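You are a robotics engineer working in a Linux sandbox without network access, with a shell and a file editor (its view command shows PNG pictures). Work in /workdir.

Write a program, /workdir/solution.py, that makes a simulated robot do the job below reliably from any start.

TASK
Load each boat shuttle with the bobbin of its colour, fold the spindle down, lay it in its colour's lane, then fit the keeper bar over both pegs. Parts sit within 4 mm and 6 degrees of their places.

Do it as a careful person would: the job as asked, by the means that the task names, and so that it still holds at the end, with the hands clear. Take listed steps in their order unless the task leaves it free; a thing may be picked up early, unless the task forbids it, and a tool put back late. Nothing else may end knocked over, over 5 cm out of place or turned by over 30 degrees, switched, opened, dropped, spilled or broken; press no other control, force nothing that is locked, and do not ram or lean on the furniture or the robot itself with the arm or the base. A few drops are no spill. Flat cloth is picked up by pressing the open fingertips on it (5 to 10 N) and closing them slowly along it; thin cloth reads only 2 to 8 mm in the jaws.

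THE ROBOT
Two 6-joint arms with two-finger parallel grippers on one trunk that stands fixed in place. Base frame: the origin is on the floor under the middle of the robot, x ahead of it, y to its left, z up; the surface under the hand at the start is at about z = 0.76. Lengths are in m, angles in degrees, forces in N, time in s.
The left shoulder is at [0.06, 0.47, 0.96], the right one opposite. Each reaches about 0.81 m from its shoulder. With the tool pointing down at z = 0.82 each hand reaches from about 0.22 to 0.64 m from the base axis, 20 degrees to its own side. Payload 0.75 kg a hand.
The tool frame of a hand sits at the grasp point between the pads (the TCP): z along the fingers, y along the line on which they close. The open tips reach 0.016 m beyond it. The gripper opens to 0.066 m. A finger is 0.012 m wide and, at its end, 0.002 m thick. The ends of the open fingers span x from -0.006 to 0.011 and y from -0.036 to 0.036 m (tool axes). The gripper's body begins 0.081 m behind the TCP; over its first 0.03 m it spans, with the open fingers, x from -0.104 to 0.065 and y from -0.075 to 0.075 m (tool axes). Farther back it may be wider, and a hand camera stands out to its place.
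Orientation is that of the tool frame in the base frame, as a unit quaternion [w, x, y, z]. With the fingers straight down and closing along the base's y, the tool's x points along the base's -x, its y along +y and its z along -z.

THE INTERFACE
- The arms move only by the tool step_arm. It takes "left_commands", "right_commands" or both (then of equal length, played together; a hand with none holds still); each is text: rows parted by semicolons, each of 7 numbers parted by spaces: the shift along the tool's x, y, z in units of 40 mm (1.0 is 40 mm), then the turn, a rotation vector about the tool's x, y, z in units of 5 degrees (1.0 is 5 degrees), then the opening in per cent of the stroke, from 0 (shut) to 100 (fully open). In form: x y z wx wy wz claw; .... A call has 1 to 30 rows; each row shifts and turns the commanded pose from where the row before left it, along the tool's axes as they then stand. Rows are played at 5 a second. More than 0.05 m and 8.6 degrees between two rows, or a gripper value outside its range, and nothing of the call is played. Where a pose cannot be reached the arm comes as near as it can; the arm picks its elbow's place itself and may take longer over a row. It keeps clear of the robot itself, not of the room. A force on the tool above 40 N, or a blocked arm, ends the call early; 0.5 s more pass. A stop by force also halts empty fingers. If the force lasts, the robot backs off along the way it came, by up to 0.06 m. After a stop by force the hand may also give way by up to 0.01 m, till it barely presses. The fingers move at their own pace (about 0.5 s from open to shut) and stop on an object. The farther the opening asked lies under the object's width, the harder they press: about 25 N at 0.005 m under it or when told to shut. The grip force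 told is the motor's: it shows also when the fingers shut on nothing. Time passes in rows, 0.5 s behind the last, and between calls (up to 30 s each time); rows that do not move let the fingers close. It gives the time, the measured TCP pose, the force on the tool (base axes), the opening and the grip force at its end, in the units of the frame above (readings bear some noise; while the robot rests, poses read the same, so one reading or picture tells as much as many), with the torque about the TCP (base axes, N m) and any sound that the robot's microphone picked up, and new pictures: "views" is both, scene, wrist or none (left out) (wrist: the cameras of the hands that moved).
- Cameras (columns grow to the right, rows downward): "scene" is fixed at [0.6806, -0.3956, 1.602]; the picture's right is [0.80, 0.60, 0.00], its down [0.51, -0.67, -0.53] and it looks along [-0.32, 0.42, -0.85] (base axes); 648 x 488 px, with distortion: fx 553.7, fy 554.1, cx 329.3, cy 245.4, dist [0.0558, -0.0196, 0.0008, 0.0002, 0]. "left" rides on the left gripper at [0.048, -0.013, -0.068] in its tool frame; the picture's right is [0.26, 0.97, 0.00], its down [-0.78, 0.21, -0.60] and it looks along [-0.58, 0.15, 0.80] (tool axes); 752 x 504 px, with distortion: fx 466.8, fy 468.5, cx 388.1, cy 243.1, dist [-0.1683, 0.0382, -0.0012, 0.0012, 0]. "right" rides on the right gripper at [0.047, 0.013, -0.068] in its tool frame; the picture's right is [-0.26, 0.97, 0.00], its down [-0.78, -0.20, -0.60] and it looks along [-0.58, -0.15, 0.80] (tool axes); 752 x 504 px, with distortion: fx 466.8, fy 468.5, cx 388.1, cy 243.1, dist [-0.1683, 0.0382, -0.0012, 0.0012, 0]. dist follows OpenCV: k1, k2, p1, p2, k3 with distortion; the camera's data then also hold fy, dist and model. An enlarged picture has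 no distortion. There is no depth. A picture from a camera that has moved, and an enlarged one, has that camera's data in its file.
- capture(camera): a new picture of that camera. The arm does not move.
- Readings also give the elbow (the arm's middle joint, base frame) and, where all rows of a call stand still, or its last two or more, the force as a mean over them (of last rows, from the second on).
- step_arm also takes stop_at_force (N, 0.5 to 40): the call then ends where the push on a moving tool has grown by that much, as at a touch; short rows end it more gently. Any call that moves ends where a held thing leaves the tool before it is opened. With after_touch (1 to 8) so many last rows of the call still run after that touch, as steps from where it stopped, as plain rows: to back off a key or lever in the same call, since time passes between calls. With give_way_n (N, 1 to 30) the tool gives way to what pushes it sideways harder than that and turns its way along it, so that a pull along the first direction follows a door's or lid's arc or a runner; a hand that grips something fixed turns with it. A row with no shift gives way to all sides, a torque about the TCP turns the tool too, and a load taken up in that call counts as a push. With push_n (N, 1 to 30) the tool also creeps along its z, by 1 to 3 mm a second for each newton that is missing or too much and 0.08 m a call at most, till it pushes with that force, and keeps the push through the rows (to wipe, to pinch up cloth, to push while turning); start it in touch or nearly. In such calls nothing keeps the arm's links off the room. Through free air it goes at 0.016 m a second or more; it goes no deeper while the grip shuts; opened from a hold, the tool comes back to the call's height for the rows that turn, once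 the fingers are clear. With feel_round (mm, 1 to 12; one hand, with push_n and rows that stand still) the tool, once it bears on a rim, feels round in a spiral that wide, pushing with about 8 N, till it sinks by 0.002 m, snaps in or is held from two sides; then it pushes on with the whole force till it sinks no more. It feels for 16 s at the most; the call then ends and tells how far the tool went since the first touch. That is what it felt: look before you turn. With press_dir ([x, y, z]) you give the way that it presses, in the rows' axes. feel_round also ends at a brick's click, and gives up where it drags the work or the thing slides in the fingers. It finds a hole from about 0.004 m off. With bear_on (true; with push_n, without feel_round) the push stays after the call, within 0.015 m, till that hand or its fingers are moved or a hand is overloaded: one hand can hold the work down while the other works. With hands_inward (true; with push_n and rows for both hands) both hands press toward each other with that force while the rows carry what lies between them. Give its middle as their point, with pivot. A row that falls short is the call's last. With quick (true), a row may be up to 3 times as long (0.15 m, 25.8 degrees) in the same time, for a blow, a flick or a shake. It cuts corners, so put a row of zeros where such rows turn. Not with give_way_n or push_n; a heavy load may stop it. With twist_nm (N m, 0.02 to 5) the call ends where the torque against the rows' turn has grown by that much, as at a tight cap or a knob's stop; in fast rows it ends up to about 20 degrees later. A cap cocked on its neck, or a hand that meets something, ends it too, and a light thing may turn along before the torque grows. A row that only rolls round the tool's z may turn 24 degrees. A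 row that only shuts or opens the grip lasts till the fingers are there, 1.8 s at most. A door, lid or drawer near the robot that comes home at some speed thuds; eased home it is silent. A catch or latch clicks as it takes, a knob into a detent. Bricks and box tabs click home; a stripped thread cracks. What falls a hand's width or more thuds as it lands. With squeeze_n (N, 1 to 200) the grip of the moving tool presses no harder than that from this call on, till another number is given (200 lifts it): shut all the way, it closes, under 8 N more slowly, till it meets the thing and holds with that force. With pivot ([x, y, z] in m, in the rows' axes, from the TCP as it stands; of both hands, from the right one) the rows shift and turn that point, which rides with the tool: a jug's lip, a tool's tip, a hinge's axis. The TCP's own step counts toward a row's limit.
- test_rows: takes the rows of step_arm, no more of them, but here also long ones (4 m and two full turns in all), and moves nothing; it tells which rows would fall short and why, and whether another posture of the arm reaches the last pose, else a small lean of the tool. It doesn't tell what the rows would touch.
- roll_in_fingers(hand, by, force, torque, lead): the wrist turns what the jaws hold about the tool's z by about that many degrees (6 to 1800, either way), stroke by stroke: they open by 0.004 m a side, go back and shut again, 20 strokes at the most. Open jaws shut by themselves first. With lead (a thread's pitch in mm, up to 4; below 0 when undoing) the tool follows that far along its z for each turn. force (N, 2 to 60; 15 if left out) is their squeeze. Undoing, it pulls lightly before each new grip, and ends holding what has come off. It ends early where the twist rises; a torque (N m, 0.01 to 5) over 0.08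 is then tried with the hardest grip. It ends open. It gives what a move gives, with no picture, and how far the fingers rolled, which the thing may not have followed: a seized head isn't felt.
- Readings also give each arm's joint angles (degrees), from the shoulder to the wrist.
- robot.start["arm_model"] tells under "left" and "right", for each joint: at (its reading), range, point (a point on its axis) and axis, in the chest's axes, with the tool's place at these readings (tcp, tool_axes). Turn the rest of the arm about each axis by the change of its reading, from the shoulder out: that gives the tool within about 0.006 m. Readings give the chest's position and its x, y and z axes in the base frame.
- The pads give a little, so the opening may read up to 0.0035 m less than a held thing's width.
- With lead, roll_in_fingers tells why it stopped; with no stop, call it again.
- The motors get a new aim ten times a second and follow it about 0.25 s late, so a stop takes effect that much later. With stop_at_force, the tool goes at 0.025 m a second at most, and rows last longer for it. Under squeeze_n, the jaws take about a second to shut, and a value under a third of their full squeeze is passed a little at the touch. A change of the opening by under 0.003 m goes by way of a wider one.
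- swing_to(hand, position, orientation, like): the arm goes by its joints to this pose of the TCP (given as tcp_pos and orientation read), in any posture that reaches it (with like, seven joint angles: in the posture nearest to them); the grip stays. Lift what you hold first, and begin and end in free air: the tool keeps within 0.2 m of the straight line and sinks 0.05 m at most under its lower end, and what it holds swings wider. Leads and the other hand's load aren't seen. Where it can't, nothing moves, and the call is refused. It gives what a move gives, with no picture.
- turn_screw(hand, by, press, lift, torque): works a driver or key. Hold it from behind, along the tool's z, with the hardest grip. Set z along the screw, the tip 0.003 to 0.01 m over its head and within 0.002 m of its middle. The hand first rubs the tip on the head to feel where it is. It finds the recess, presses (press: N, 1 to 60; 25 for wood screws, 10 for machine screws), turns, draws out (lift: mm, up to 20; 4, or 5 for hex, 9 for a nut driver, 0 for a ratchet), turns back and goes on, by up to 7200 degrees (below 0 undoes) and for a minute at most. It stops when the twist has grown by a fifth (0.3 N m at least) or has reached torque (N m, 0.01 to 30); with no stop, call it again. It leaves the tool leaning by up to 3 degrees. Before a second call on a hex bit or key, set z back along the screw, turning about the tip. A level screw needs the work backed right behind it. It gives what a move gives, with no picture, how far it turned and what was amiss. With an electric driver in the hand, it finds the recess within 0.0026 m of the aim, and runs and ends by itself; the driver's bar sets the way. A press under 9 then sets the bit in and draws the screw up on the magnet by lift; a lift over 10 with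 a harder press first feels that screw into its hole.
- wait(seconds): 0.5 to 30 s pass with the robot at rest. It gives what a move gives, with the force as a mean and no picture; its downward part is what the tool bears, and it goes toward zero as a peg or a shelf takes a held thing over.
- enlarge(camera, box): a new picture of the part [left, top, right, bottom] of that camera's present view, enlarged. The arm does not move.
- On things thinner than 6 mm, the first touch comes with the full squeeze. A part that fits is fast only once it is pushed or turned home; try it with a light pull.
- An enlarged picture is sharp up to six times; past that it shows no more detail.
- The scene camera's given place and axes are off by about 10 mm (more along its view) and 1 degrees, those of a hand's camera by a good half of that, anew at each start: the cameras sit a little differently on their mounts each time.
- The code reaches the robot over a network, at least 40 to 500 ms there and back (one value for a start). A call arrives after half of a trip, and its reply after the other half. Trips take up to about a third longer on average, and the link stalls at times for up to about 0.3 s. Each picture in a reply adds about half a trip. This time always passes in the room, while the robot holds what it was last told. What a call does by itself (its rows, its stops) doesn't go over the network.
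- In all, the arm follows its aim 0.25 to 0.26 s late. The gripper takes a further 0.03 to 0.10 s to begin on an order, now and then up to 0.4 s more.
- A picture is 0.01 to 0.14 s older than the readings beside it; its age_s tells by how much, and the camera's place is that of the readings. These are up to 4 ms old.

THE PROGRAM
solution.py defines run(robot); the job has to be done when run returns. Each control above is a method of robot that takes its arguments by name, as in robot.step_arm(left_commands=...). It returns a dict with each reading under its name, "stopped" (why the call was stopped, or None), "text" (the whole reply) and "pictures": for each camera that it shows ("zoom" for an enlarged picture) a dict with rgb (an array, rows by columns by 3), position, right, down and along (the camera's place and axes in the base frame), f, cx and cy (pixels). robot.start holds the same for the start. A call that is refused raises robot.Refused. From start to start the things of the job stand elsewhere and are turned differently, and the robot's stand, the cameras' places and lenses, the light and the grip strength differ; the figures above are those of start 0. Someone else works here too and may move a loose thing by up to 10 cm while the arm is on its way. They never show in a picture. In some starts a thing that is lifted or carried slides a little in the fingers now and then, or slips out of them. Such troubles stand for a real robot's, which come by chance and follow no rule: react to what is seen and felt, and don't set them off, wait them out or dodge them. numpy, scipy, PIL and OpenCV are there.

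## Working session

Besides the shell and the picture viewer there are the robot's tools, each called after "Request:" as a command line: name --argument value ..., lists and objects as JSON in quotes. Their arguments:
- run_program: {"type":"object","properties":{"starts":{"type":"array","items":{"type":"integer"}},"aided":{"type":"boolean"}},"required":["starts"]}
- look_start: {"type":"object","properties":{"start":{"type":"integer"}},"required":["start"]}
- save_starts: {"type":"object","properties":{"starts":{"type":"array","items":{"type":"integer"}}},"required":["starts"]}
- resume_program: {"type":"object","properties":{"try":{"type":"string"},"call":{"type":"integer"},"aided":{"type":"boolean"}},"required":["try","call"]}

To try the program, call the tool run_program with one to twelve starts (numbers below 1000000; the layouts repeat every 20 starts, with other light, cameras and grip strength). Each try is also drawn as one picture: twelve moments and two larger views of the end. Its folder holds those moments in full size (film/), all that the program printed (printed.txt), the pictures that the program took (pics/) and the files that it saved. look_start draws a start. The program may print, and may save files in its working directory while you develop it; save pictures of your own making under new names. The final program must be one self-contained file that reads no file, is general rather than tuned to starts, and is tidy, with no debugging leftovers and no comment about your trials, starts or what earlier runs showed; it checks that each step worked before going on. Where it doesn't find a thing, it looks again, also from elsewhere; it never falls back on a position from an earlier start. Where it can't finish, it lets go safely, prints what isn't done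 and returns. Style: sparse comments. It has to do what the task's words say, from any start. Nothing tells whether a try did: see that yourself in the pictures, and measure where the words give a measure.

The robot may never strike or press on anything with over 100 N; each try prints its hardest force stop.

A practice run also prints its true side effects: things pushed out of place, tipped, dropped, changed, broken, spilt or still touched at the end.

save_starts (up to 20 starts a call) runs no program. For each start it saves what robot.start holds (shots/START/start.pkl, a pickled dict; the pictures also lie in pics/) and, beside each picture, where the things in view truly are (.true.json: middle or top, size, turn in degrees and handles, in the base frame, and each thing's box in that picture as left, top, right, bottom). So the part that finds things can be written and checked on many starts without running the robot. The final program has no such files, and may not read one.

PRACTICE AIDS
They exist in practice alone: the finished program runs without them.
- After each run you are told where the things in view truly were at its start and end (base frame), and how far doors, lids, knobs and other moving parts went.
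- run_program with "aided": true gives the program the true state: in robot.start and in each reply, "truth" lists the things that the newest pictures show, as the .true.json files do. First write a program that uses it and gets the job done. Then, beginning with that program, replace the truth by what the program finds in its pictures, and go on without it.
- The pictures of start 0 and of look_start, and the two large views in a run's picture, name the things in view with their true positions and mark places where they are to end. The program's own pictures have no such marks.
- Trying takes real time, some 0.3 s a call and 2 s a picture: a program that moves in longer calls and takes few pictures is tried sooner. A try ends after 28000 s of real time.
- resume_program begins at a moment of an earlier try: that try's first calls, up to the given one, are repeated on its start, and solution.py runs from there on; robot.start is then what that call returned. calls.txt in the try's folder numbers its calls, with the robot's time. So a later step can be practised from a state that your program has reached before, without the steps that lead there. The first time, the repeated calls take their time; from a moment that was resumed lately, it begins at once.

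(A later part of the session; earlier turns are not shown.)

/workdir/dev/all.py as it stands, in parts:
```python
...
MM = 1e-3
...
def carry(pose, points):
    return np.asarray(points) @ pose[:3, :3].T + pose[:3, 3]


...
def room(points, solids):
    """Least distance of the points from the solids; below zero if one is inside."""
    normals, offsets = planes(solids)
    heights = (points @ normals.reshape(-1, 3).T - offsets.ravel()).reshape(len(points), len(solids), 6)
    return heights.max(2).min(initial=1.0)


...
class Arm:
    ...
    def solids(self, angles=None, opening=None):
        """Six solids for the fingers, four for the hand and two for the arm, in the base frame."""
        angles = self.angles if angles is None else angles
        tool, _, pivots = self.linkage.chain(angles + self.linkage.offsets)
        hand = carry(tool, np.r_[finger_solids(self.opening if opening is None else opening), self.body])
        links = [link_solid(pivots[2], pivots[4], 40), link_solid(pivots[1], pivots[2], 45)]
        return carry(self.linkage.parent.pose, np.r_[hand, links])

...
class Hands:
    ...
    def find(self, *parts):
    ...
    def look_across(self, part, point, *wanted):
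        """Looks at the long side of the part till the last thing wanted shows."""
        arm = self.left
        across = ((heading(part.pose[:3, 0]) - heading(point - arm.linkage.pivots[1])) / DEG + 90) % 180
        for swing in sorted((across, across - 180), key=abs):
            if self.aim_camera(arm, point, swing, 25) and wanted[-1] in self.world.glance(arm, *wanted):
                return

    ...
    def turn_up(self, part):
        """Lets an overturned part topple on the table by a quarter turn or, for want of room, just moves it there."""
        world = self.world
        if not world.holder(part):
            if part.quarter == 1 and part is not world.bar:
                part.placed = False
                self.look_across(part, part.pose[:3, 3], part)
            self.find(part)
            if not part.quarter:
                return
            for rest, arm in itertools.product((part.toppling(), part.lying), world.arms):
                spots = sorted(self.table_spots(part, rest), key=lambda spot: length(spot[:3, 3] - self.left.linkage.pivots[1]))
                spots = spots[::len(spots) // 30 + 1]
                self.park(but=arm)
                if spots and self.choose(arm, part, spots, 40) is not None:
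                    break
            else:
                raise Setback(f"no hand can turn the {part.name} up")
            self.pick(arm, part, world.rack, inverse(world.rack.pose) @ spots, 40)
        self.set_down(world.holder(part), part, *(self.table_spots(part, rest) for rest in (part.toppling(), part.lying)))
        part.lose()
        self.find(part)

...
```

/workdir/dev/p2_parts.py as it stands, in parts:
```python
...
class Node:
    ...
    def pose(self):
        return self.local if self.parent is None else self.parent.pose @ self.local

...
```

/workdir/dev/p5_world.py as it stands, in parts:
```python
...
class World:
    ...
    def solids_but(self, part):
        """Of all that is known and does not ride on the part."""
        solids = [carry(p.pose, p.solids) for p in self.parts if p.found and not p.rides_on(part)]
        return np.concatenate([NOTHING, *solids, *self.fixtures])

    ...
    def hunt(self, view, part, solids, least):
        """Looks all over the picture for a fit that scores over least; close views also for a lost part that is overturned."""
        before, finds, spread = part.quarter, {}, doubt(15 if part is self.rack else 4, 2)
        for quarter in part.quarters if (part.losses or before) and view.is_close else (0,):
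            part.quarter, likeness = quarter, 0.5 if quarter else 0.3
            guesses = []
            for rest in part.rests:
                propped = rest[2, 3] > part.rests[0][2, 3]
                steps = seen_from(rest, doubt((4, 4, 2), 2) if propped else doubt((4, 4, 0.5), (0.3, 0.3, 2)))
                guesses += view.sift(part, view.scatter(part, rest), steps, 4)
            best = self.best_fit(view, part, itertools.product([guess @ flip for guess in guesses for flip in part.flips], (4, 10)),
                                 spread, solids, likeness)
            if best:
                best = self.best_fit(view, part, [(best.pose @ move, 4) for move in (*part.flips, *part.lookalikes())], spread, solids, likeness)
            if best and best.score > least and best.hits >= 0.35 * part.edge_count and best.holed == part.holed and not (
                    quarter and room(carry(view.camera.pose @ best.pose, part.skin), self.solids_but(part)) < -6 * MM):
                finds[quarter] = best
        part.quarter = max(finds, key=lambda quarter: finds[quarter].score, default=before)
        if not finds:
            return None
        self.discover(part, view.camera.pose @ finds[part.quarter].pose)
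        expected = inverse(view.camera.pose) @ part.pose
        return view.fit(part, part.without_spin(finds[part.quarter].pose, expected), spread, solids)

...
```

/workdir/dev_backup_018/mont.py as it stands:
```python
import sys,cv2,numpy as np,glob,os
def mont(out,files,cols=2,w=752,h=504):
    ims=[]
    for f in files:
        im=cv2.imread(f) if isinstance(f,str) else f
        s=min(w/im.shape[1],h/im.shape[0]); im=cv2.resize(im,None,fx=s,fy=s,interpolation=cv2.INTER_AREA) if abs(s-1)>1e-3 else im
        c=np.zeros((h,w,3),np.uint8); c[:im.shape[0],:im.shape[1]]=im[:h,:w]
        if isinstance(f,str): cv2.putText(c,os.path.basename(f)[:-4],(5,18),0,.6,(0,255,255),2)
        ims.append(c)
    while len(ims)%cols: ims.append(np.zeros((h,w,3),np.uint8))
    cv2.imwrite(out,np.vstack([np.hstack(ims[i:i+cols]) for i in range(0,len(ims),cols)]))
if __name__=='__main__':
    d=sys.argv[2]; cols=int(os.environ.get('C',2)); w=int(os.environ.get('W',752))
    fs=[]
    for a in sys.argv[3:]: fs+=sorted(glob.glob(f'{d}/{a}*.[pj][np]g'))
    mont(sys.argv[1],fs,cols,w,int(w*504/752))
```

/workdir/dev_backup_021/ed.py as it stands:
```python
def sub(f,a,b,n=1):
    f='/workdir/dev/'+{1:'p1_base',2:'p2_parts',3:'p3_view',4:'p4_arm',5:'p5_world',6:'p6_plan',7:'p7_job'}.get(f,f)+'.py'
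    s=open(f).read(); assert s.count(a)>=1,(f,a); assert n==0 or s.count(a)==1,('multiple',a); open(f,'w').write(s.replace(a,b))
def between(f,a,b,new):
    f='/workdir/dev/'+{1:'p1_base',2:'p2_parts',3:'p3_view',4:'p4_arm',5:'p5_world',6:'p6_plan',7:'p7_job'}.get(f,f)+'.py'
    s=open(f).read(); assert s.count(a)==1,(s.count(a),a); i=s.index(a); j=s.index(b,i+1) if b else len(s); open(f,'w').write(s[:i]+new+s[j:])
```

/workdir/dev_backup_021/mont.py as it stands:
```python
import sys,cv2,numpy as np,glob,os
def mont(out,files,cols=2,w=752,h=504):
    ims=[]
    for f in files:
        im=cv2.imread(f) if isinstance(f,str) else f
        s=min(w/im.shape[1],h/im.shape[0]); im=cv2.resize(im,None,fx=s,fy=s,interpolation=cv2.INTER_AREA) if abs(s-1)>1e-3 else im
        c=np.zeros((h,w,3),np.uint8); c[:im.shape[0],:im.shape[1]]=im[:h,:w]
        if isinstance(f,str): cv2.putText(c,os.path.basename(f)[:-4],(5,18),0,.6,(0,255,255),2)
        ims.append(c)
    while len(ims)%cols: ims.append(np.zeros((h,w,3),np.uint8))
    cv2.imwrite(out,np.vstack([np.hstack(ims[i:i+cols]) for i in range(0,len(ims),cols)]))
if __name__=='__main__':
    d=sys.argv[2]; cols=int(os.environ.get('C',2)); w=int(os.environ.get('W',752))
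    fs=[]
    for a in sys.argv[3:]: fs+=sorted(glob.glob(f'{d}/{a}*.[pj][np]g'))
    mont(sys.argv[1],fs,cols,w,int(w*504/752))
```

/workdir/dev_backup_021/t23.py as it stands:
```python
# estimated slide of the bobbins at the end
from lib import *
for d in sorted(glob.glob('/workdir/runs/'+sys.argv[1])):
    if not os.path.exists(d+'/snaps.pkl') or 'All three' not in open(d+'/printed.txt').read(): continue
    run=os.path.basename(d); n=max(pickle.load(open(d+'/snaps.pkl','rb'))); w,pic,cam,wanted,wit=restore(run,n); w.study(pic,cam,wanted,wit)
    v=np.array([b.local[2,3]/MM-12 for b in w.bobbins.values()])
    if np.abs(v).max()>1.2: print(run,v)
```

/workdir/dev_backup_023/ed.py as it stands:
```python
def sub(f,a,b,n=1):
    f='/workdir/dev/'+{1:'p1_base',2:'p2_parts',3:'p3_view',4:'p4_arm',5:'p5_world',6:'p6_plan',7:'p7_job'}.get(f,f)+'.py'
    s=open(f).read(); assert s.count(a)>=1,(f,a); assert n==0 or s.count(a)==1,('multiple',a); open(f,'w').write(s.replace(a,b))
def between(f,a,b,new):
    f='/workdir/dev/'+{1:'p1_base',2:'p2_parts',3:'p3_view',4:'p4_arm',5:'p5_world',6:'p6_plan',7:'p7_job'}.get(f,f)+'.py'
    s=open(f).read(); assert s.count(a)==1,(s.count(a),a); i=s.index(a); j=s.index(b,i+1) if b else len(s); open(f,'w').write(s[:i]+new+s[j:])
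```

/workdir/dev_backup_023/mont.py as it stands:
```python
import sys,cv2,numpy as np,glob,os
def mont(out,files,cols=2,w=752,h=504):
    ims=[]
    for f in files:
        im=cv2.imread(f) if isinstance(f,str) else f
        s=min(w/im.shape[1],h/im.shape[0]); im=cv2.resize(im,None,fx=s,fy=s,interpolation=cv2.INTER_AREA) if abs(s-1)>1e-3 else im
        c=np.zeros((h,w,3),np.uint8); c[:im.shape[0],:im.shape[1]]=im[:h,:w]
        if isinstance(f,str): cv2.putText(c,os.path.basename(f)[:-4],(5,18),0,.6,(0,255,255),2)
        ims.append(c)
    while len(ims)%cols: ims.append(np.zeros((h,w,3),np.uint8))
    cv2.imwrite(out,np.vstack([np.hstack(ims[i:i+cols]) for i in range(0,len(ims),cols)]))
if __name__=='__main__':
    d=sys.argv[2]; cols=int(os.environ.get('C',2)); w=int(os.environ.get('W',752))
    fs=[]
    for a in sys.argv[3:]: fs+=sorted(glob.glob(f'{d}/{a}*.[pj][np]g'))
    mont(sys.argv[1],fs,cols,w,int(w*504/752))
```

View /workdir/v/a.png

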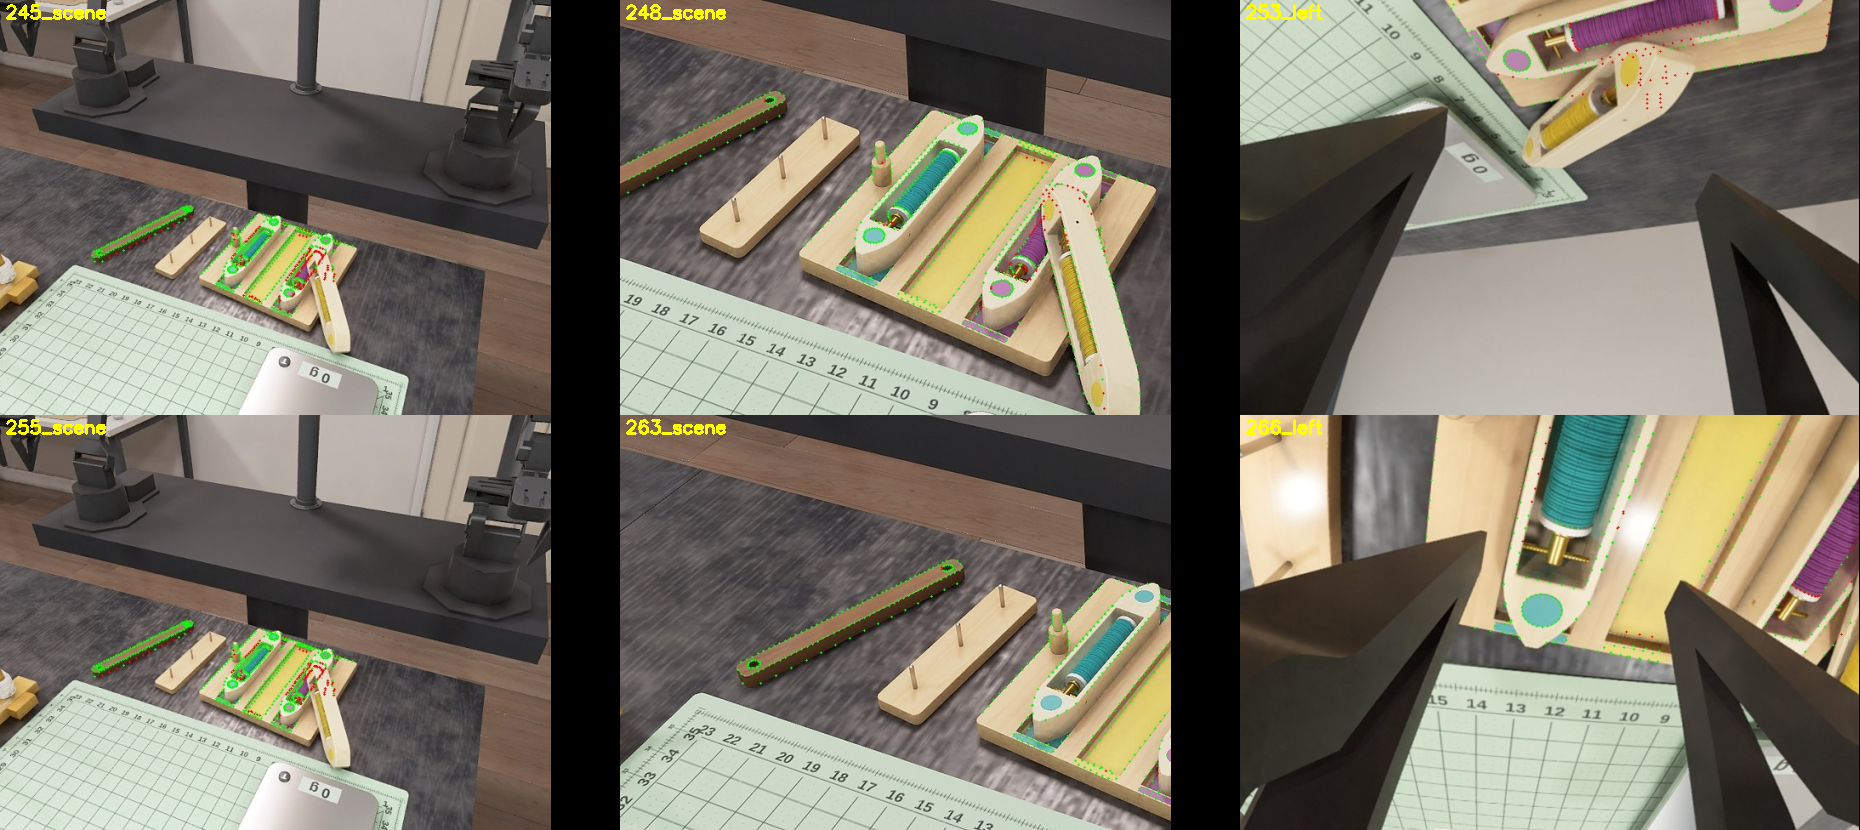

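```bash
cd /workdir/dev && cat > /tmp/e1.py <<'EOF'
from ed import *
sub(5, """            if best and best.score > least and best.hits >= 0.35 * part.edge_count and best.holed == part.holed and not (
                    quarter and room(carry(view.camera.pose @ best.pose, part.skin), self.solids_but(part)) < -6 * MM):
                finds[quarter] = best
""", """            if best and best.score > least and best.hits >= 0.35 * part.edge_count and best.holed == part.holed:
                body = carry(view.camera.pose @ best.pose, np.r_[part.skin, part.solids.mean(1)])
                if not quarter or room(body, self.solids_but(part)) > -6 * MM:
                    finds[quarter] = best
""")
sub(7, """                self.look_across(part, part.pose[:3, 3], part)
            self.find(part)
""", """                self.look_across(part, part.pose[:3, 3], part)
                part.placed = True
            self.find(part)
""")
EOF
cp /tmp/e1.py e_tmp.py && python3 e_tmp.py; rm e_tmp.py; cd ..; grep -v ' pic ' runs/027_start121/log.txt | cut -c1-160 | tail -50; cat dev/t23.py; cat dev/t27.py
```

```text
251   439   settle 2 [-0.46 -1.11  0.29]
252   440   grip (0,) -> 35.2 24.2 tilt 1 q [ 10.  19. 124.   1.  38.  15.]
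262   462   settle 2 [-0.74  0.55 -1.48 -0.51  0.55 -0.64]
263   463 stage (-2.5, 7) [-3.86 -4.54  6.9  -8.46  1.34 -0.05] [-6.3, 6.7, 0.3]
264   464 stage (2, 7) [ 1.16  0.7   5.08 -7.75  0.81 -0.14] [6.3, -6.2, -4.2]
265   466 stage (2, 3, 0.3) [ 1.45  0.81  2.94 -3.03  0.38 -0.12] [-6.6, 6.1, 0.5]
266   468 stage (0.5, -0.5, 0) [ 0.85 -0.43 -0.26 -0.26 -0.03  0.09] [-7.8, 6.6, 0.6]
267   468 held [ 1.14 -0.56 -0.23 -0.33 -0.02  0.11]
268   471   grip (45,) -> 45.4 0.0 tilt 0 q [ 42.  42.  78.   0.  62. -54.]
271   473 laid [ 1.39 -0.82 -0.16 -0.6  -0.06  0.11] 0.1974301824702156
271   473 fit_bar bar
273   473 pass_over bar
273   473 pick right bar rack
279   492   settle 0 [0.59 0.43 0.54]
280   494   grip (0,) -> 19.0 23.7 tilt 10 q [ 40.  24. 117.  -5.  30.  31.]
282   496 set_down right bar
288   509   grip (29,) -> 29.0 0.0 tilt 11 q [60. 62. 35.  3. 73. -6.]
291   516 pick left bar rack
299   530   settle 3 [-0.37  1.12 -2.92]
300   532   grip (0,) -> 19.1 24.4 tilt 1 q [ 49.  37.  83.  -0.  61. -63.]
303   540 LET GO Bar [0.42 0.13 0.86]
307   549 SETBACK fit_bar the bar slipped out of the fingers
307   549 recover
310   555 fit_bar bar
311   555 pass_over bar
311   555 pick right bar rack
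311   555 SETBACK pick the right hand finds no grasp on the bar
311   555 recover
312   555 fit_bar bar
313   555 pass_over bar
313   555 pick right bar rack
313   555 SETBACK pick the right hand finds no grasp on the bar
313   555 recover
314   555 fit_bar bar
315   555 pass_over bar
315   555 pick right bar rack
315   555 SETBACK pick the right hand finds no grasp on the bar
315   555 recover
316   555 fit_bar bar
317   555 pass_over bar
317   555 pick right bar rack
317   555 SETBACK pick the right hand finds no grasp on the bar
317   555 recover
318   555 fit_bar bar
319   555 pass_over bar
319   555 pick right bar rack
319   555 SETBACK pick the right hand finds no grasp on the bar
319   555 recover
320   555 survey
323   555 END cpu 163 pics 164
from lib import *
run,n,what=sys.argv[1:4]; h,pic,cam,wanted,wit=restore(run,int(n),Job); w=h.world; w.study(pic,cam,wanted,wit); p=[q for q in w.parts if q.name==what][0]
print(p.pose[:3,3],p.pose[:3,:3], p.quarter); print(untwist(inverse(w.rack.pose)@p.pose@inverse(p.lying))/np.repeat([MM,DEG],3), (inverse(w.rack.pose)@p.pose@inverse(p.lying))[:3,3]/MM)
spots = sorted(h.table_spots(p, p.toppling()), key=lambda spot: length(spot[:3, 3] - h.left.linkage.pivots[1])); print(len(spots)); spots = spots[::len(spots) // 30 + 1]
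for arm in w.arms: arm.linkage.angles=arm.posture(h.berths[arm]); arm.linkage.correct(np.zeros(6))
for arm in w.arms:
    around=Surroundings(w,arm,[p]); why=Counter(); ok=[]
    for pen,g in p.grasps():
        T=p.pose@g
        if T[2,2]>-.3: continue
        q=arm.posture(T)
        if q is None: why['ik']+=1; continue
        f,b=around.clearance(q,p.opening)
        if f<.5: why['fingers']+=1; print(round(f,1),end=' ')
        elif b<4: why['body']+=1
        elif np.isinf(h.cost(around,T,p.opening,50)): why['ways']+=1
        else: ok.append(g)
    print(arm.side,dict(why),len(ok))
    for g in ok[:8]: print(min(h.cost(around,s@g,p.width+8,40) for s in spots))
print('bench', ConvexHull(np.concatenate(w.bench)).min_bound, ConvexHull(np.concatenate(w.bench)).max_bound)
for q in w.loose: print(q.name, q.pose[:3,3], heading(q.pose[:3,0])/DEG)
for s in spots[:40]: print(s[:3,3], round(heading(s[:3,0])/DEG))
# re-hunt all recorded overturned shuttles: t27.py tag
import replay,re
from lib import *
from multiprocessing import Pool
R0=replay.Replay
class R(R0):
    def __init__(s,run): R0.__init__(s,'023_start98' if run[:3] in('024',) else run)
replay.Replay=R
cases=[]
for d in sorted(glob.glob('/workdir/runs/0*/snaps.pkl')):
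    run=d.split('/')[-2]
    if run<'019': continue
    for m in re.finditer(r'^ *(\d+) +\d+ OVERTURNED (\w+) shuttle (\d)',open(d[:-9]+'log.txt').read(),re.M):
        if run!='023_start110': cases.append((run,int(m[1]),m[2],int(m[3])))
def one(c):
    run,n,col,q=c; w,pic,cam,wanted,wit=restore(run,n); p=w.shuttles[col]; p.placed=False; seen=w.study(pic,cam,[p],{}); T=p.pose
    s=('q%d %d %.2f %s'%(p.quarter,seen[p].hits,seen[p].share,np.round(carry(T,(0,0,.013))/MM)),'yaw %.0f pitch %.0f roll %.0f'%tuple(Rotation.from_matrix(T[:3,:3]).as_euler('ZYX',degrees=True)),'deck to eye %.2f'%(unit(cam.pose[:3,3]-T[:3,3])@T[:3,2])) if p in seen else ('no',)
    v=View(pic,cam,w.arm_solids(cam)); im=overlay(w,v,[p],arms=False); u=v.project(carry(inverse(cam.pose)@T,p.skin)); lo=np.maximum(u.min(0)-25,0).astype(int); hi=(u.max(0)+25).astype(int); im=im[lo[1]:hi[1],lo[0]:hi[0]] if p in seen else im
    k=min(370/im.shape[1],240/im.shape[0]); im=cv2.resize(im,None,fx=k,fy=k); out=np.zeros((240,370,3),'u1'); out[:im.shape[0],:im.shape[1]]=im[:240,:370]
    cv2.putText(out,'%s:%d %s'%(run,n,s[0][:2]),(3,14),0,.5,(0,255,255),1); return s,out
with Pool(2) as P: res=P.map(one,cases)
for c,(s,_) in zip(cases,res): print(*c,'scene' ,*s)
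ims=[r[1] for r in res]; ims+=[0*ims[0]]*(-len(ims)%5); cv2.imwrite('/workdir/v/a.png',np.vstack([np.hstack(ims[i:i+5]) for i in range(0,len(ims),5)]))
```

```bash
cd /workdir && python3 dev/t23.py 027_start121 311 bar 2>&1 | head -30 | cut -c1-600; C=2 W=750 python3 dev/mont.py v/a.png runs/027_start121/ov 311 322
```

```text
[0.42 0.13 0.78] [[-0.91 -0.42  0.02]
 [ 0.42 -0.91  0.  ]
 [ 0.02  0.01  1.  ]] 0
[ 15.36   4.61  23.58   0.58  -1.3  -19.57] [15.57  1.83 23.77]
12
-7.6 -5.7 -6.6 -5.7 -6.4 -3.4 -6.5 -5.7 -7.5 -5.9 -6.6 -3.6 -4.2 -1.2 -6.3 -5.7 -7.2 -6.0 -4.6 -1.6 -2.6 -0.5 -6.0 -5.7 -5.8 -5.1 -4.9 -5.0 -5.9 -5.1 -5.1 -3.5 -6.0 -3.0 -5.0 -5.1 -6.2 -5.1 -3.9 -3.8 -4.0 -2.9 -5.3 -5.4 -6.5 -5.1 -6.4 -4.4 -7.3 -4.3 -6.3 -4.4 -5.1 -2.1 -5.3 -2.3 -7.2 -4.5 -6.0 -4.4 -2.9 -1.1 -3.3 -1.6 -6.9 -4.7 -5.7 -4.4 -2.7 -1.1 -2.8 -1.7 -1.6 -1.0 -0.9 -0.7 -2.8 -1.7 -2.8 -1.7 -1.1 -0.9 0.0 0.2 -0.8 -0.6 0.0 0.0 -5.6 -4.4 -4.7 -4.3 -5.7 -4.4 -4.9 -3.7 -5.3 -3.9 -4.8 -4.5 -6.0 -4.4 -4.1 -3.9 -3.5 -3.6 -5.1 -4.7 -6.3 -4.4 -4.4 -4.3 left {'fingers': 112, 'ik': 8} 0
right {'ik': 120} 0
bench [ 0.28 -0.26] [0.56 0.42]
rack [0.43 0.13 0.76] 174.73508757038553
yellow shuttle [0.43 0.14 0.77] 84.77284961725614
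teal shuttle [0.38 0.14 0.77] 84.68265636586997
purple shuttle [0.49 0.13 0.77] 84.53913668785233
yellow bobbin [0.43 0.1  0.79] 17.035798519662997
teal bobbin [0.37 0.1  0.79] 0.35228056619887965
purple bobbin [0.48 0.09 0.79] 0.3090959667923602
bar [0.42 0.13 0.78] 155.16307455475553
[0.4  0.34 0.77] -30
[0.41 0.35 0.77] 150
[0.4  0.31 0.77] -30
[0.41 0.32 0.77] 150
[0.4  0.3  0.77] 180
[0.4  0.29 0.77] 0
[0.43 0.31 0.77] -30
[0.43 0.32 0.77] 150
[ 0.4  -0.    0.77] 180
[ 0.4  -0.01  0.77] 0
[ 0.4  -0.03  0.77] 180
[ 0.4  -0.04  0.77] 0
```

View /workdir/v/a.png

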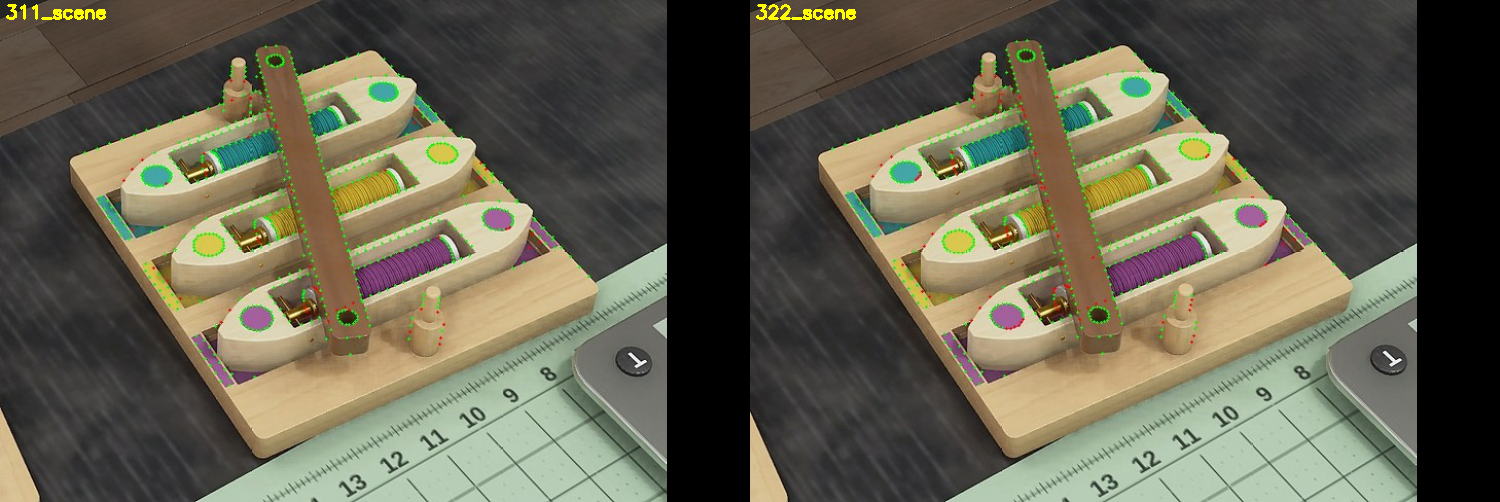

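```bash
cd /workdir && cat dev/stress.py dev/dbg.py; cat dev/p4_arm.py
```

```text
# ================= dev only: lets go of one carried thing on its way
_play = Arm.play; _travel = Hands.travel; _D = dict(armed=False, done=False, count=0)
def travel(self, arm, tool):
    part = self.world.load_of(arm)
    if 'rng' not in _D:
        r = _D['rng'] = np.random.default_rng(int(abs(self.robot.start['pictures']['scene']['position'][0]) * 1e7))
        _D['kind'] = r.choice(KINDS); _D['nth'] = r.integers(0, 2 if _D['kind'] == 'Bar' else 3); _D['share'] = r.uniform(.15, .95)
    if part is not None and type(part).__name__ == _D['kind'] and not _D['done']:
        _D['armed'] = _D['count'] == _D['nth']; _D['count'] += 1
    _travel(self, arm, tool)
Hands.travel = travel
def play(self, aims, views='none'):
    if _D['armed'] and len(aims) > 3:
        _D['armed'] = False; _D['done'] = True; k = max(1, int(len(aims) * _D['share'])); _play(self, aims[:k]); note('LET GO', _D['kind'], self.tool.pose[:3, 3])
        self.claw = 100; _play(self, aims[k - 1:k] * 2); self.claw = 0; aims = aims[k - 1:k] * 2 + aims[k:]
    _play(self, aims, views)
Arm.play = play
KINDS = ['Shuttle', 'Shuttle', 'Shuttle', 'Bar']


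# ================= development wrapper
import pickle, time, traceback, os
np.set_printoptions(precision=2, suppress=True, linewidth=220)
_log = open('log.txt', 'w'); _S = dict(n=0, clock=0, pic=0, truth={}, t0=time.process_time()); _rec = []
def note(*a): print('%3d %5.0f' % (_S['n'], _S['clock']), *a, file=_log, flush=True)
def _overlay(world, view):
    im = np.ascontiguousarray((view.rgb ** .8 * 255).astype('u1')[:, :, ::-1]); ci = inverse(view.camera.pose)
    for p in world.parts:
        if not p.found: continue
        so = carry(ci, np.concatenate([carry(o.pose, o.solids) for o in world.parts if o.found and o is not p] + [world.arm_solids(view.camera)]))
        pose = ci @ p.pose; o = view.outline(p, pose, so)
        if len(o[0]) == 0: continue
        reach = max(2, 1.1 * view.focal[0] * MM / max(length(pose[:3, 3]), .08))
        px, ac, th = view.trace(pose, o, reach); uv = view.project(carry(pose, o[0])); hit = th & (np.abs(((px - uv) * ac).sum(1)) < .35 * reach)
        for (u, v), h in zip(uv, hit): cv2.circle(im, (int(round(u)), int(round(v))), 1, (0, 255, 0) if h else (0, 0, 255), -1)
    return im
class _Robot:
    def __init__(s, r): s.r = r; s.start = r.start; s.Refused = r.Refused; _rec.append(('start', {}, r.start))
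    def __getattr__(s, name):
        def call(**kw):
            out = getattr(s.r, name)(**kw); _S['n'] += 1; _S['clock'] = out.get('clock', _S['clock'])
            _rec.append((name, kw, {k: v for k, v in out.items() if k != 'pictures'}))
            if out.get('stopped'): note('STOPPED', out['stopped'])
            for line in out.get('text', '').splitlines():
                if any(w in line.lower() for w in ('sound', 'thud', 'click', 'short', 'heard')): note('TEXT', line[:200])
            return out
        return call
_snaps = {}
def _snap(w, wanted=(), witnessed=()):
    nodes = w.belief.nodes; keys = ('local', 'offsets', 'angles', 'placed', 'missed', 'losses', 'quarter', 'play')
    _snaps[_S['n']] = dict(cov=w.belief.covariance.copy(), nodes=[({k: v for k, v in vars(n).items() if k in keys}, n.parent and nodes.index(n.parent)) for n in nodes],
        openings=[a.opening for a in w.arms], fixtures=list(w.fixtures), bench=list(w.bench), upset=w.upset, tans=[list(v) for v in w.tans.values()], wanted=[nodes.index(p) for p in wanted],
        witnessed={nodes.index(p): dict(vars(witnessed[p])) for p in witnessed})
_study = World.study
def study(self, picture, camera, wanted=(), *a, **k):
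    _S['seen'] = []; _sightings.clear(); _snap(self, wanted, *a)
    before = {p.name: p.pose for p in self.parts if p.found}
    r = _study(self, picture, camera, wanted, *a, **k); _S['pic'] += 1
    cam = 'scene' if camera is self.scene_camera else 'left' if camera is self.arms[0].camera else 'right'
    note('  pic', cam, ' '.join(_S['seen']), *[('MISS:' if p.missed else 'hid:') + ''.join(w[:2] for w in p.name.split()) for p in wanted if p not in r])
    os.makedirs('ov', exist_ok=True)
    cv2.imwrite('ov/%03d_%s.jpg' % (_S['n'], cam), _overlay(self, View(picture, camera, self.arm_solids(camera))), [1, 88])
    return r
World.study = study
_accept = World.accept
def accept(self, camera, part, sighting, wanted, witness, seen):
    _S['obs'] = None; new = _S.get('loose') == 'NEW'; _S['loose'] = 'NEW' if new else ''; r = _accept(self, camera, part, sighting, wanted, witness, seen)
    if r and (wanted or _S['loose']): _S['seen'].append(_S['obs'] + ('W' if witness and '!' in _S['loose'] else ''))
    elif not r: _S['seen'].append('rej:%s[%d/%d%s]' % (''.join(w[:2] for w in part.name.split()), sighting.hits, round(sighting.hits / max(sighting.share, 1e-9)), _S['loose']))
    _S['loose'] = ''
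    return r
World.accept = accept
_observe = Belief.observe
def observe(self, node, origin, seen, weight):
    e = self.relation(node, origin)[0]; chi = _surprise(self, node, origin, seen, weight); d = untwist(inverse(e) @ seen); b = _sightings.get(id(seen)) or Sighting(seen)
    _S['obs'] = '%s[%d/%d x%.0f%s %.1fmm %.1fd]' % (''.join(w[:2] for w in node.name.split()), b.hits, round(b.hits / max(b.share, 1e-9)), chi, _S['loose'], length(d[:3]) / MM, length(d[3:]) / DEG)
    _observe(self, node, origin, seen, weight)
Belief.observe = observe
_surprise = Belief.surprise
def surprise(self, *a):
    c = _surprise(self, *a)
    if c >= 30: _S['loose'] += '!%d' % c
    return c
Belief.surprise = surprise
_discover = World.discover
def discover(self, *a): _S['loose'] = 'NEW'; _discover(self, *a); a[0].quarter and note('OVERTURNED', a[0].name, a[0].quarter)
World.discover = discover
_sightings = {}; _sinit = Sighting.__init__
def sinit(self, *a, **k): _sinit(self, *a, **k); _sightings[id(self.pose)] = self
Sighting.__init__ = sinit
def _wrap(cls, name):
    f = getattr(cls, name)
    def g(self, *a, **k):
        note(name, *[getattr(x, 'name', getattr(x, 'side', x)) for x in a if isinstance(x, (str, Part, Arm))])
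        try: return f(self, *a, **k)
        except Setback as e:
            if not hasattr(e, 'told'): e.told = 1; note('SETBACK', name, e)
            raise
    setattr(cls, name, g)
for _n in 'load fold lay fit_bar survey'.split(): _wrap(Job, _n)
for _n in 'pick pass_over set_down recover turn_up'.split(): _wrap(Hands, _n)
_best_seat = Hands.best_seat
def best_seat(self, arm, part, base, seats, lift):
    around = Surroundings(self.world, arm); costs = [self.cost(around, base.pose @ seat @ inverse(part.local), part.width + 5, lift) for seat in seats]
    if np.isinf(min(costs)):
        note('INFEASIBLE', carry(inverse(part.local), (0, 0, .016)) / MM, base.pose[:3, 3])
        for seat in seats[:4]:
            T = base.pose @ seat @ inverse(part.local); q = arm.posture(T)
            note('   ', T[:3, 3], T[:3, 0], q if q is None else (q / DEG, around.clearance(q, part.width + 5), arm.linkage.solve(raised(T, lift), q) is None))
    return _best_seat(self, arm, part, base, seats, lift)
Hands.best_seat = best_seat
_attempt = Job.attempt
def attempt(self, action, *a):
    def act(*a):
        try: action(*a)
        except self.robot.Refused as e: note('REFUSED', e); raise
    if _S['n'] > 900: raise KeyError('too many calls')
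    return _attempt(self, act, *a)
Job.attempt = attempt
_settle = Arm.settle
def settle(self, goal, tolerance, points=((0, 0, 0),), *a, **k):
    n = _S['n']; _settle(self, goal, tolerance, points, *a, **k); note('  settle', _S['n'] - n, self.miss(goal, points).ravel())
Arm.settle = settle
_grip = Arm.grip
def grip(self, *a, **k):
    _grip(self, *a, **k); note('  grip', a, '->', round(self.opening, 1), self.reply[self.side + '_finger_force'], 'tilt %.0f' % np.degrees(np.arccos(-self.tool.pose[2, 2])), 'q', np.round(self.angles / DEG))
Arm.grip = grip
_run = run
def run(robot):
    try: _run(_Robot(robot))
    except Exception:
        note(traceback.format_exc()); print(traceback.format_exc()[-300:])
    note('END cpu %.0f pics %d' % (time.process_time() - _S['t0'], _S['pic']))
    pickle.dump(_rec, open('rec.pkl', 'wb')); pickle.dump(_snaps, open('snaps.pkl', 'wb'))


# ---------------------------------------------------------------- arms

JOINTS = [0, 1, 3, 4, 5, 6]
OPEN = 66


class Linkage(Node):
    """An arm's six joints. Its state is their zero offsets."""
    play = np.diag((np.array([1, 1, 1, 3, 3, 3]) * DEG) ** 2)

    def __init__(self, belief, model, chest):
        super().__init__(belief, self.play, Node(belief, doubt(9, 0.05)))
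        self.zero = np.radians(model["at"])[JOINTS]
        self.limits = np.radians(model["range"])[JOINTS]
        self.axes = unit(np.array(model["axis"])[JOINTS])
        self.pivots = np.array(model["point"])[JOINTS] + chest
        self.end = frame(model["tcp"] + chest, Rotation.from_matrix(np.transpose(model["tool_axes"])).as_matrix())
        self.offsets, self.angles = np.zeros(6), self.zero
        self.correct(np.zeros(6))

    def chain(self, angles):
        """Tool pose, joint axes and joint places of the ideal arm."""
        pose, axes, pivots = np.eye(4), [], []
        for axis, pivot, angle in zip(self.axes, self.pivots, angles - self.zero):
            axes.append(pose[:3, :3] @ axis)
            pivots.append(carry(pose, pivot))
            rotation = turn(axis * angle)
            pose = pose @ frame(pivot - rotation @ pivot, rotation)
        return pose @ self.end, np.array(axes), np.array(pivots)

    def jacobian(self, angles):
        pose, axes, pivots = self.chain(angles)
        return pose, np.r_[np.cross(axes, pose[:3, 3] - pivots).T, axes.T]

    def screws(self, angles):
        _, axes, pivots = self.chain(angles)
        return np.r_[np.cross(pivots, axes).T, axes.T]

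    def own_sway(self):
        return adjoint(self.parent.pose) @ self.screws(self.angles + self.offsets)

    def correct(self, error):
        self.offsets = self.offsets + error
        self.local = self.chain(self.angles + self.offsets)[0]

    def read(self, angles, tool):
        """Takes the joint readings, refined by the finer reading of the tool's pose."""
        pose, jacobian = self.jacobian(angles)
        trust = np.r_[[1 / (0.07 * MM)] * 3, [1 / (0.05 * DEG)] * 3]
        rows = np.r_[jacobian * trust[:, None], np.eye(6) / (0.04 * DEG)]
        self.angles = angles + np.linalg.lstsq(rows, np.r_[gap(tool, pose) * trust, np.zeros(6)], rcond=None)[0]
        self.correct(np.zeros(6))

    def tool_at(self, angles):
        return self.parent.pose @ self.chain(angles + self.offsets)[0]

    def solve(self, goal, angles):
        """Joint readings that put the real tool at the goal, or None."""
        goal, angles = inverse(self.parent.pose) @ goal, angles + self.offsets
        for _ in range(20):
            pose, jacobian = self.jacobian(angles)
            error = gap(goal, pose)
            if np.abs(error).max() < 1e-5:
                angles = (angles - self.offsets + np.pi) % (2 * np.pi) - np.pi
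                return angles if self.slack(angles) > 0 else None
            step = np.linalg.solve(jacobian.T @ jacobian + 1e-5 * np.eye(6), jacobian.T @ error)
            angles = angles + step / max(1, np.abs(step).max() / 0.5)
        return None

    def slack(self, angles):
        """How far the posture is from joint limits, a straight elbow and a straight wrist."""
        return min((angles - self.limits[:, 0]).min() - 4 * DEG, (self.limits[:, 1] - angles).min() - 4 * DEG,
                   angles[2] - 24 * DEG, angles[4] - 14 * DEG)


class Lag:
    """How far each joint trails its aim: a rigid drift of the commanded pose, friction and sag."""

    def __init__(self, linkage):
        self.linkage = linkage
        self.state = np.r_[np.zeros(6), .3, .65, .46, .2, .2, .3, 0, 0, -.2, 0, 0, 0] * DEG
        self.covariance = np.diag((np.repeat([0, 0.12, 0.25], 6) * DEG) ** 2)
        self.upset(0.5)

    def upset(self, degrees):
        screws = self.linkage.screws(self.linkage.angles) * degrees * DEG
        self.covariance[:6, :6] += screws @ screws.T

    def terms(self, angles, ways):
        return np.c_[np.linalg.inv(self.linkage.screws(angles)), np.diag(ways), np.eye(6)]

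    def lead(self, angles, ways=np.zeros(6)):
        return self.terms(angles, ways) @ self.state

    def learn(self, aim, ways):
        self.covariance += np.diag((np.repeat([0, 0.04, 0.07], 6) * DEG) ** 2)
        self.upset(0.02)
        rows = self.terms(self.linkage.angles, ways)[ways != 0]
        misses = np.clip((aim - self.linkage.angles)[ways != 0] - rows @ self.state, -2 * DEG, 2 * DEG)
        noise = np.eye(len(rows)) * (0.15 * DEG) ** 2
        gain = np.linalg.solve(rows @ self.covariance @ rows.T + noise, rows @ self.covariance).T
        self.state += gain @ misses
        self.covariance -= gain @ rows @ self.covariance


def finger_solids(opening):
    y = opening / 2
    finger = np.array([wedge((-13, 15, y, y + 14, -14), (-6, 7, y, y + 2, 16)),
                       wedge((-26, 27, y, y + 30, -62), (-13, 15, y, y + 14, -14)),
                       block(12, 32, y, y + 34, -62, -35)])
    return np.r_[finger, finger * (1, -1, 1)]


def link_solid(start, end, radius):
    axes = Rotation.align_vectors([end - start], [Z])[0].as_matrix()
    return carry(frame(start, axes), post(0, radius, 0, length(end - start) / MM))


class Arm:
    def __init__(self, robot, belief, side):
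        self.robot, self.side, start = robot, side, robot.start
        self.linkage = Linkage(belief, start["arm_model"][side], np.array(start["chest position"]))
        self.tool = Node(belief, doubt(0, 0), self.linkage)
        self.read(start)
        mount = inverse(self.tool.pose) @ camera_pose(start["pictures"][side])
        self.camera = Node(belief, doubt(7, 0.7), self.tool, mount)
        y = mount[1, 3] / MM
        self.body = np.array([block(38, 72, y - 17, y + 17, -86, -52), block(-35, 65, -75, 75, -135, -81),
                              block(-104, -35, -40, 40, -170, -95), block(-45, 45, -45, 45, -245, -135)])
        self.home = self.aim = self.angles
        self.lag = Lag(self.linkage)
        self.claw = 100

    @property
    def angles(self):
        return self.linkage.angles

    def read(self, reply):
        self.reply = reply
        axes = Rotation.from_quat(np.roll(reply[self.side + "_orientation"], -1)).as_matrix()
        self.linkage.read(np.radians(reply[self.side + "_joint angles"])[JOINTS], frame(reply[self.side + "_tcp_pos"], axes))
        self.tool.reset(self.linkage, np.eye(4), doubt(0.15, 0.04))
        self.opening = reply[self.side + "_grip_width"] / MM

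    def distrust(self, boost):
        self.linkage.loosen(self.linkage.play * boost / 25)
        self.linkage.parent.loosen(doubt(2, 0) * boost)
        self.camera.loosen(doubt(1.5, 0.15) * boost)

    def solids(self, angles=None, opening=None):
        """Six solids for the fingers, four for the hand and two for the arm, in the base frame."""
        angles = self.angles if angles is None else angles
        tool, _, pivots = self.linkage.chain(angles + self.linkage.offsets)
        hand = carry(tool, np.r_[finger_solids(self.opening if opening is None else opening), self.body])
        links = [link_solid(pivots[2], pivots[4], 40), link_solid(pivots[1], pivots[2], 45)]
        return carry(self.linkage.parent.pose, np.r_[hand, links])

    def blinds(self):
        """What the fingers hide from their own camera."""
        return np.r_[self.solids()[[0, 3]], self.solids(opening=self.opening + 9)[[1, 2, 4, 5]]]

    def line(self, goals, angles=None):
        """Postures along straight lines through the tool poses, or None."""
        path = [self.angles if angles is None else angles]
        for goal in goals:
            start = self.linkage.tool_at(path[-1])
            way = gap(goal, start)
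            count = int(max(length(way[:3]) / (15 * MM), length(way[3:]) / (5 * DEG))) + 1
            for share in np.arange(1, count + 1) / count:
                pose = frame(start[:3, 3] + share * way[:3], turn(share * way[3:]) @ start[:3, :3])
                angles = self.linkage.solve(pose, path[-1])
                if angles is None or np.abs(angles - path[-1]).max() > 25 * DEG:
                    return None
                path.append(angles)
        return path

    def posture(self, goal):
        """Joint readings for the goal with the elbow up and the wrist bent down, or None."""
        wrist = carry(goal, (0, 0, -0.2)) - self.linkage.pivots[1]
        if length(wrist) > 0.62:
            return None
        seed = self.home + np.r_[(heading(wrist) - heading(self.linkage.end[:3, 3] - self.linkage.pivots[1]))
                                 * np.sign(self.linkage.axes[0, 2]), np.zeros(5)]
        seed[5] += untwist(inverse(self.linkage.tool_at(seed)) @ goal)[5] * np.sign(self.linkage.axes[5] @ self.linkage.end[:3, 2])
        return self.linkage.solve(goal, seed)

    def paced(self, path, pace):
        """The path in rows of at most pace mm, with a gentle start and end."""
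        poses = [self.linkage.chain(angles)[0] for angles in path]
        steps = [max(length(gap(b, a)[:3]) / (pace * MM), length(gap(b, a)[3:]) / (pace * 0.2 * DEG),
                     np.abs(qb - qa).max() / (pace * 0.2 * DEG))
                 for a, b, qa, qb in zip(poses, poses[1:], path, path[1:])]
        marks = np.r_[0, np.cumsum(steps)]
        speeds = np.ones(int(marks[-1] + 1.5))
        speeds[[0, -1]] = 0.5
        times = np.cumsum(speeds) / speeds.sum() * marks[-1]
        return np.transpose([np.interp(times, marks, joint) for joint in np.transpose(path)])

    def follow(self, path, pace=32, free=True):
        """Moves along the postures. Each joint is led by its lag, which is learnt in free air."""
        aims, last, ways = [], self.angles, np.zeros(6)
        for angles in self.paced(path, pace):
            moving = np.abs(angles - last) > 0.05 * DEG
            ways, last = np.where(moving, np.sign(angles - last), ways), np.where(moving, angles, last)
            aims.append(angles + self.lag.lead(angles, ways))
        self.play(aims)
        if free and ways.any():
            self.lag.learn(self.aim, ways)

    def play(self, aims, views="none"):
        steps, last = [], self.aim
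        for aim in aims:
            way = gap(self.linkage.chain(aim)[0], self.linkage.chain(last)[0])
            count = int(max(length(way[:3]) / (44 * MM), length(way[3:]) / (7.5 * DEG))) + 1
            steps += list(np.linspace(last, aim, count + 1)[1:])
            last = aim
        for first in range(0, len(steps), 30):
            batch = steps[first:first + 30]
            poses = [self.linkage.chain(angles)[0] for angles in [self.aim, *batch]]
            rows = [gap(inverse(a) @ b, np.eye(4)) / np.repeat([40 * MM, 5 * DEG], 3) for a, b in zip(poses, poses[1:])]
            text = ";".join(" ".join(f"{value:.5f}" for value in (*row, self.claw)) for row in rows)
            self.read(self.robot.step_arm(**{self.side + "_commands": text}, views=views))
            self.aim = batch[-1]
            if self.reply["stopped"]:
                self.aim = self.angles + self.lag.lead(self.angles)
                self.lag.upset(1)
                raise Setback(f"the {self.side} arm stopped: {self.reply['stopped']}")

    def go(self, *goals, pace=20, free=True):
        path = self.line(goals)
        if path is None:
            raise Setback(f"the {self.side} arm cannot reach")
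        self.follow(path, pace, free)

    def creep(self, goal, points, free=True):
        """A short move that takes the points to their places and leaves the jerky wrist joints at rest."""
        angles, used, weights = self.angles.copy(), [0, 1, 2, 5][:2 + len(points)], (1, 1, 0.2)
        for _ in range(3):
            _, axes, pivots = self.linkage.chain(angles + self.linkage.offsets)
            places = carry(self.linkage.tool_at(angles), points)
            change = np.cross(axes[used, None], places - pivots[used, None]) * weights
            wanted = (carry(goal, points) - places) * weights
            angles[used] += np.linalg.lstsq(change.reshape(len(used), -1).T, wanted.ravel(), rcond=None)[0]
        self.follow([self.angles, angles], 5, free)

    def miss(self, goal, points):
        """Offsets, in mm, of points that ride on the tool from where they would be at the goal."""
        return (carry(self.tool.pose, points) - carry(goal, points)) / MM

    def settle(self, goal, tolerance, points=((0, 0, 0),), tries=5):
        """Nudges till the points are within tolerance (mm) across, and nearly so in height."""
        for _ in range(tries):
            misses = self.miss(goal, points)
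            if length(gap(goal, self.tool.pose)[3:]) > 2.5 * DEG or length(misses).max() > 10:
                self.go(goal)
            elif length(misses[:, :2]).max() > tolerance or abs(misses[:, 2].mean()) > 1.3 * tolerance:
                self.creep(goal, points)
            else:
                return

    def open_to(self, opening):
        """The fingers go to this opening (mm) with the next move."""
        self.claw = np.clip(100 * opening / OPEN, 0, 100)

    def grip(self, opening):
        self.open_to(opening)
        self.play([self.aim] * 2)
```

```bash
cd /workdir && grep -E '^3(0[4-9]|1[01]) ' runs/027_start121/log.txt | cut -c1-250; cat dev/t25.py; sed -n 1,200p dev/lib.py | head -70
```

```text
306   544   pic scene ra[116/129 x0!45 1.1mm 0.1d] tesh[67/72 x0!43 1.6mm 0.1d] MISS:ba
307   549   pic left ra[21/26 x4 0.4mm 0.2d] MISS:ba
307   549 SETBACK fit_bar the bar slipped out of the fingers
307   549 recover
310   555   pic scene ra[135/157 x5 0.8mm 0.1d] yesh[116/126 x5 0.4mm 0.6d] tesh[116/126 x4 0.7mm 0.7d] push[115/126 x3 0.3mm 0.7d] yebo[35/44 x6 0.6mm 0.3d] tebo[33/46 x12 1.3mm 0.2d] ba[121/127 x0NEW 8.6mm 0.8d] MISS:pubo
310   555 fit_bar bar
311   555   pic scene ra[139/160 x1 0.2mm 0.1d] ba[103/106 x4 1.2mm 0.9d]
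311   555 pass_over bar
311   555 pick right bar rack
311   555 SETBACK pick the right hand finds no grasp on the bar
311   555 recover
# trace a hunt: t25.py RUN n part
import replay
from lib import *
run,n,what=sys.argv[1:4]
if run[:3] in ('024','025','026'):
    R0=replay.Replay; base='023_start98'
    class R(R0):
        def __init__(s,run): R0.__init__(s,base)
    replay.Replay=R
w,pic,cam,wanted,wit=restore(run,int(n)); p=[q for q in w.parts if q.name.replace(' ','')==what][0]
def show(T): return '%s yaw %.0f pitch %.0f roll %.0f'%(carry(T,(0,0,.013))/MM,*Rotation.from_matrix(T[:3,:3]).as_euler('ZYX',degrees=True))
print('before',p.quarter,show(p.pose))
fit=View.fit
def f(s,part,guess,*a):
    r=fit(s,part,guess,*a)
    if part is p and part.quarter==int(sys.argv[4]): print(part.quarter,show(s.camera.pose@guess),a[2:],'->',show(s.camera.pose@r.pose),r.hits,'%.2f'%r.share,'like %.2f'%s.likeness(part,r.pose[None],a[1])[0])
    return r
View.fit=f
seen=w.study(pic,cam,wanted,wit); print('after',p.quarter,show(p.pose))
import sys,glob,pickle,json,time,os
sys.path.insert(0,'/workdir/dev')
os.environ.setdefault('OMP_NUM_THREADS','1'); os.environ.setdefault('OPENBLAS_NUM_THREADS','1')
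exec(compile(''.join(open(f).read() for f in sorted(glob.glob('/workdir/dev/p[0-9]_*.py'))),'/workdir/dev/all.py','exec'))
open('/workdir/dev/all.py','w').write(''.join(open(f).read() for f in sorted(glob.glob('/workdir/dev/p[0-9]_*.py'))))
np.set_printoptions(precision=2,suppress=True,linewidth=220)
from mont import mont
class Fake:
    def __init__(s,start): s.start=start
def true_poses(things):
    out={}
    for t in things:
        n=t['name']; w=n.split()
        k=w[0]+' shuttle' if 'boat' in n else 'rack' if 'rack' in n else 'bar' if 'keeper' in n else w[0]+' bobbin' if 'bobbin' in n else None
        if k: out[k]=frame([*t['centre'][:2],t['foot_top_z'][0]],turn(Z*t['yaw']*DEG))
    return out
def overlay(world,view,parts=None,arms=True):
    im=np.ascontiguousarray((view.rgb**.8*255).astype('u1')[:,:,::-1]); ci=inverse(view.camera.pose)
    if arms:
        for s in carry(ci,world.arm_solids(view.camera)):
            for a,b in itertools.combinations(range(8),2):
                if bin(a^b).count('1')==1:
                    P=np.linspace(s[a],s[b],12); ok=P[:,2]>.01
                    if ok.sum()>1: cv2.polylines(im,[view.project(P[ok]).round().astype('i4')],False,(255,200,0),1)
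    for p in parts or world.parts:
        if not p.found: continue
        so=carry(ci,np.concatenate([carry(o.pose,o.solids) for o in world.parts if o.found and o is not p]+[world.arm_solids(view.camera)]))
        pose=ci@p.pose; o=view.outline(p,pose,so)
        if len(o[0])==0: continue
        sc=view.focal[0]*MM/max(length(pose[:3,3]),.08); reach=max(2,1.1*sc)
        px,ac,th=view.trace(pose,o,reach); uv=view.project(carry(pose,o[0])); hit=th&(np.abs(((px-uv)*ac).sum(1))<.35*reach)
        for (u,v),h in zip(uv,hit): cv2.circle(im,(int(round(u)),int(round(v))),1,(0,255,0) if h else (0,0,255),-1)
    return im
def restore(run,n,cls=None):
    """world (or Hands) as it stood before picture n was studied; gives world, picture, camera, wanted, witnessed"""
    from replay import Replay,pictures
    R=Replay(run); h=cls(R) if cls else None; w=h.world if h else World(R); s=pickle.load(open(f'/workdir/runs/{run}/snaps.pkl','rb'))[n]; nodes=w.belief.nodes
    w.belief.covariance=s['cov'].copy()
    for node,(d,p) in zip(nodes,s['nodes']): vars(node).update(d); node.parent=None if p is None else nodes[p]
    for a,o in zip(w.arms,s['openings']): a.opening=o
    w.fixtures,w.bench,w.upset=s['fixtures'],s['bench'],s['upset']; w.tans=dict(zip(w.tans,s['tans']))
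    (k,pic),=pictures(run,n).items(); cam={'left':w.arms[0].camera,'right':w.arms[1].camera}.get(k,w.scene_camera); wit={}
    for i,d in s['witnessed'].items(): wit[nodes[i]]=Sighting(d['pose']); vars(wit[nodes[i]]).update(d)
    return h or w,pic,cam,[nodes[i] for i in s['wanted']],wit
```

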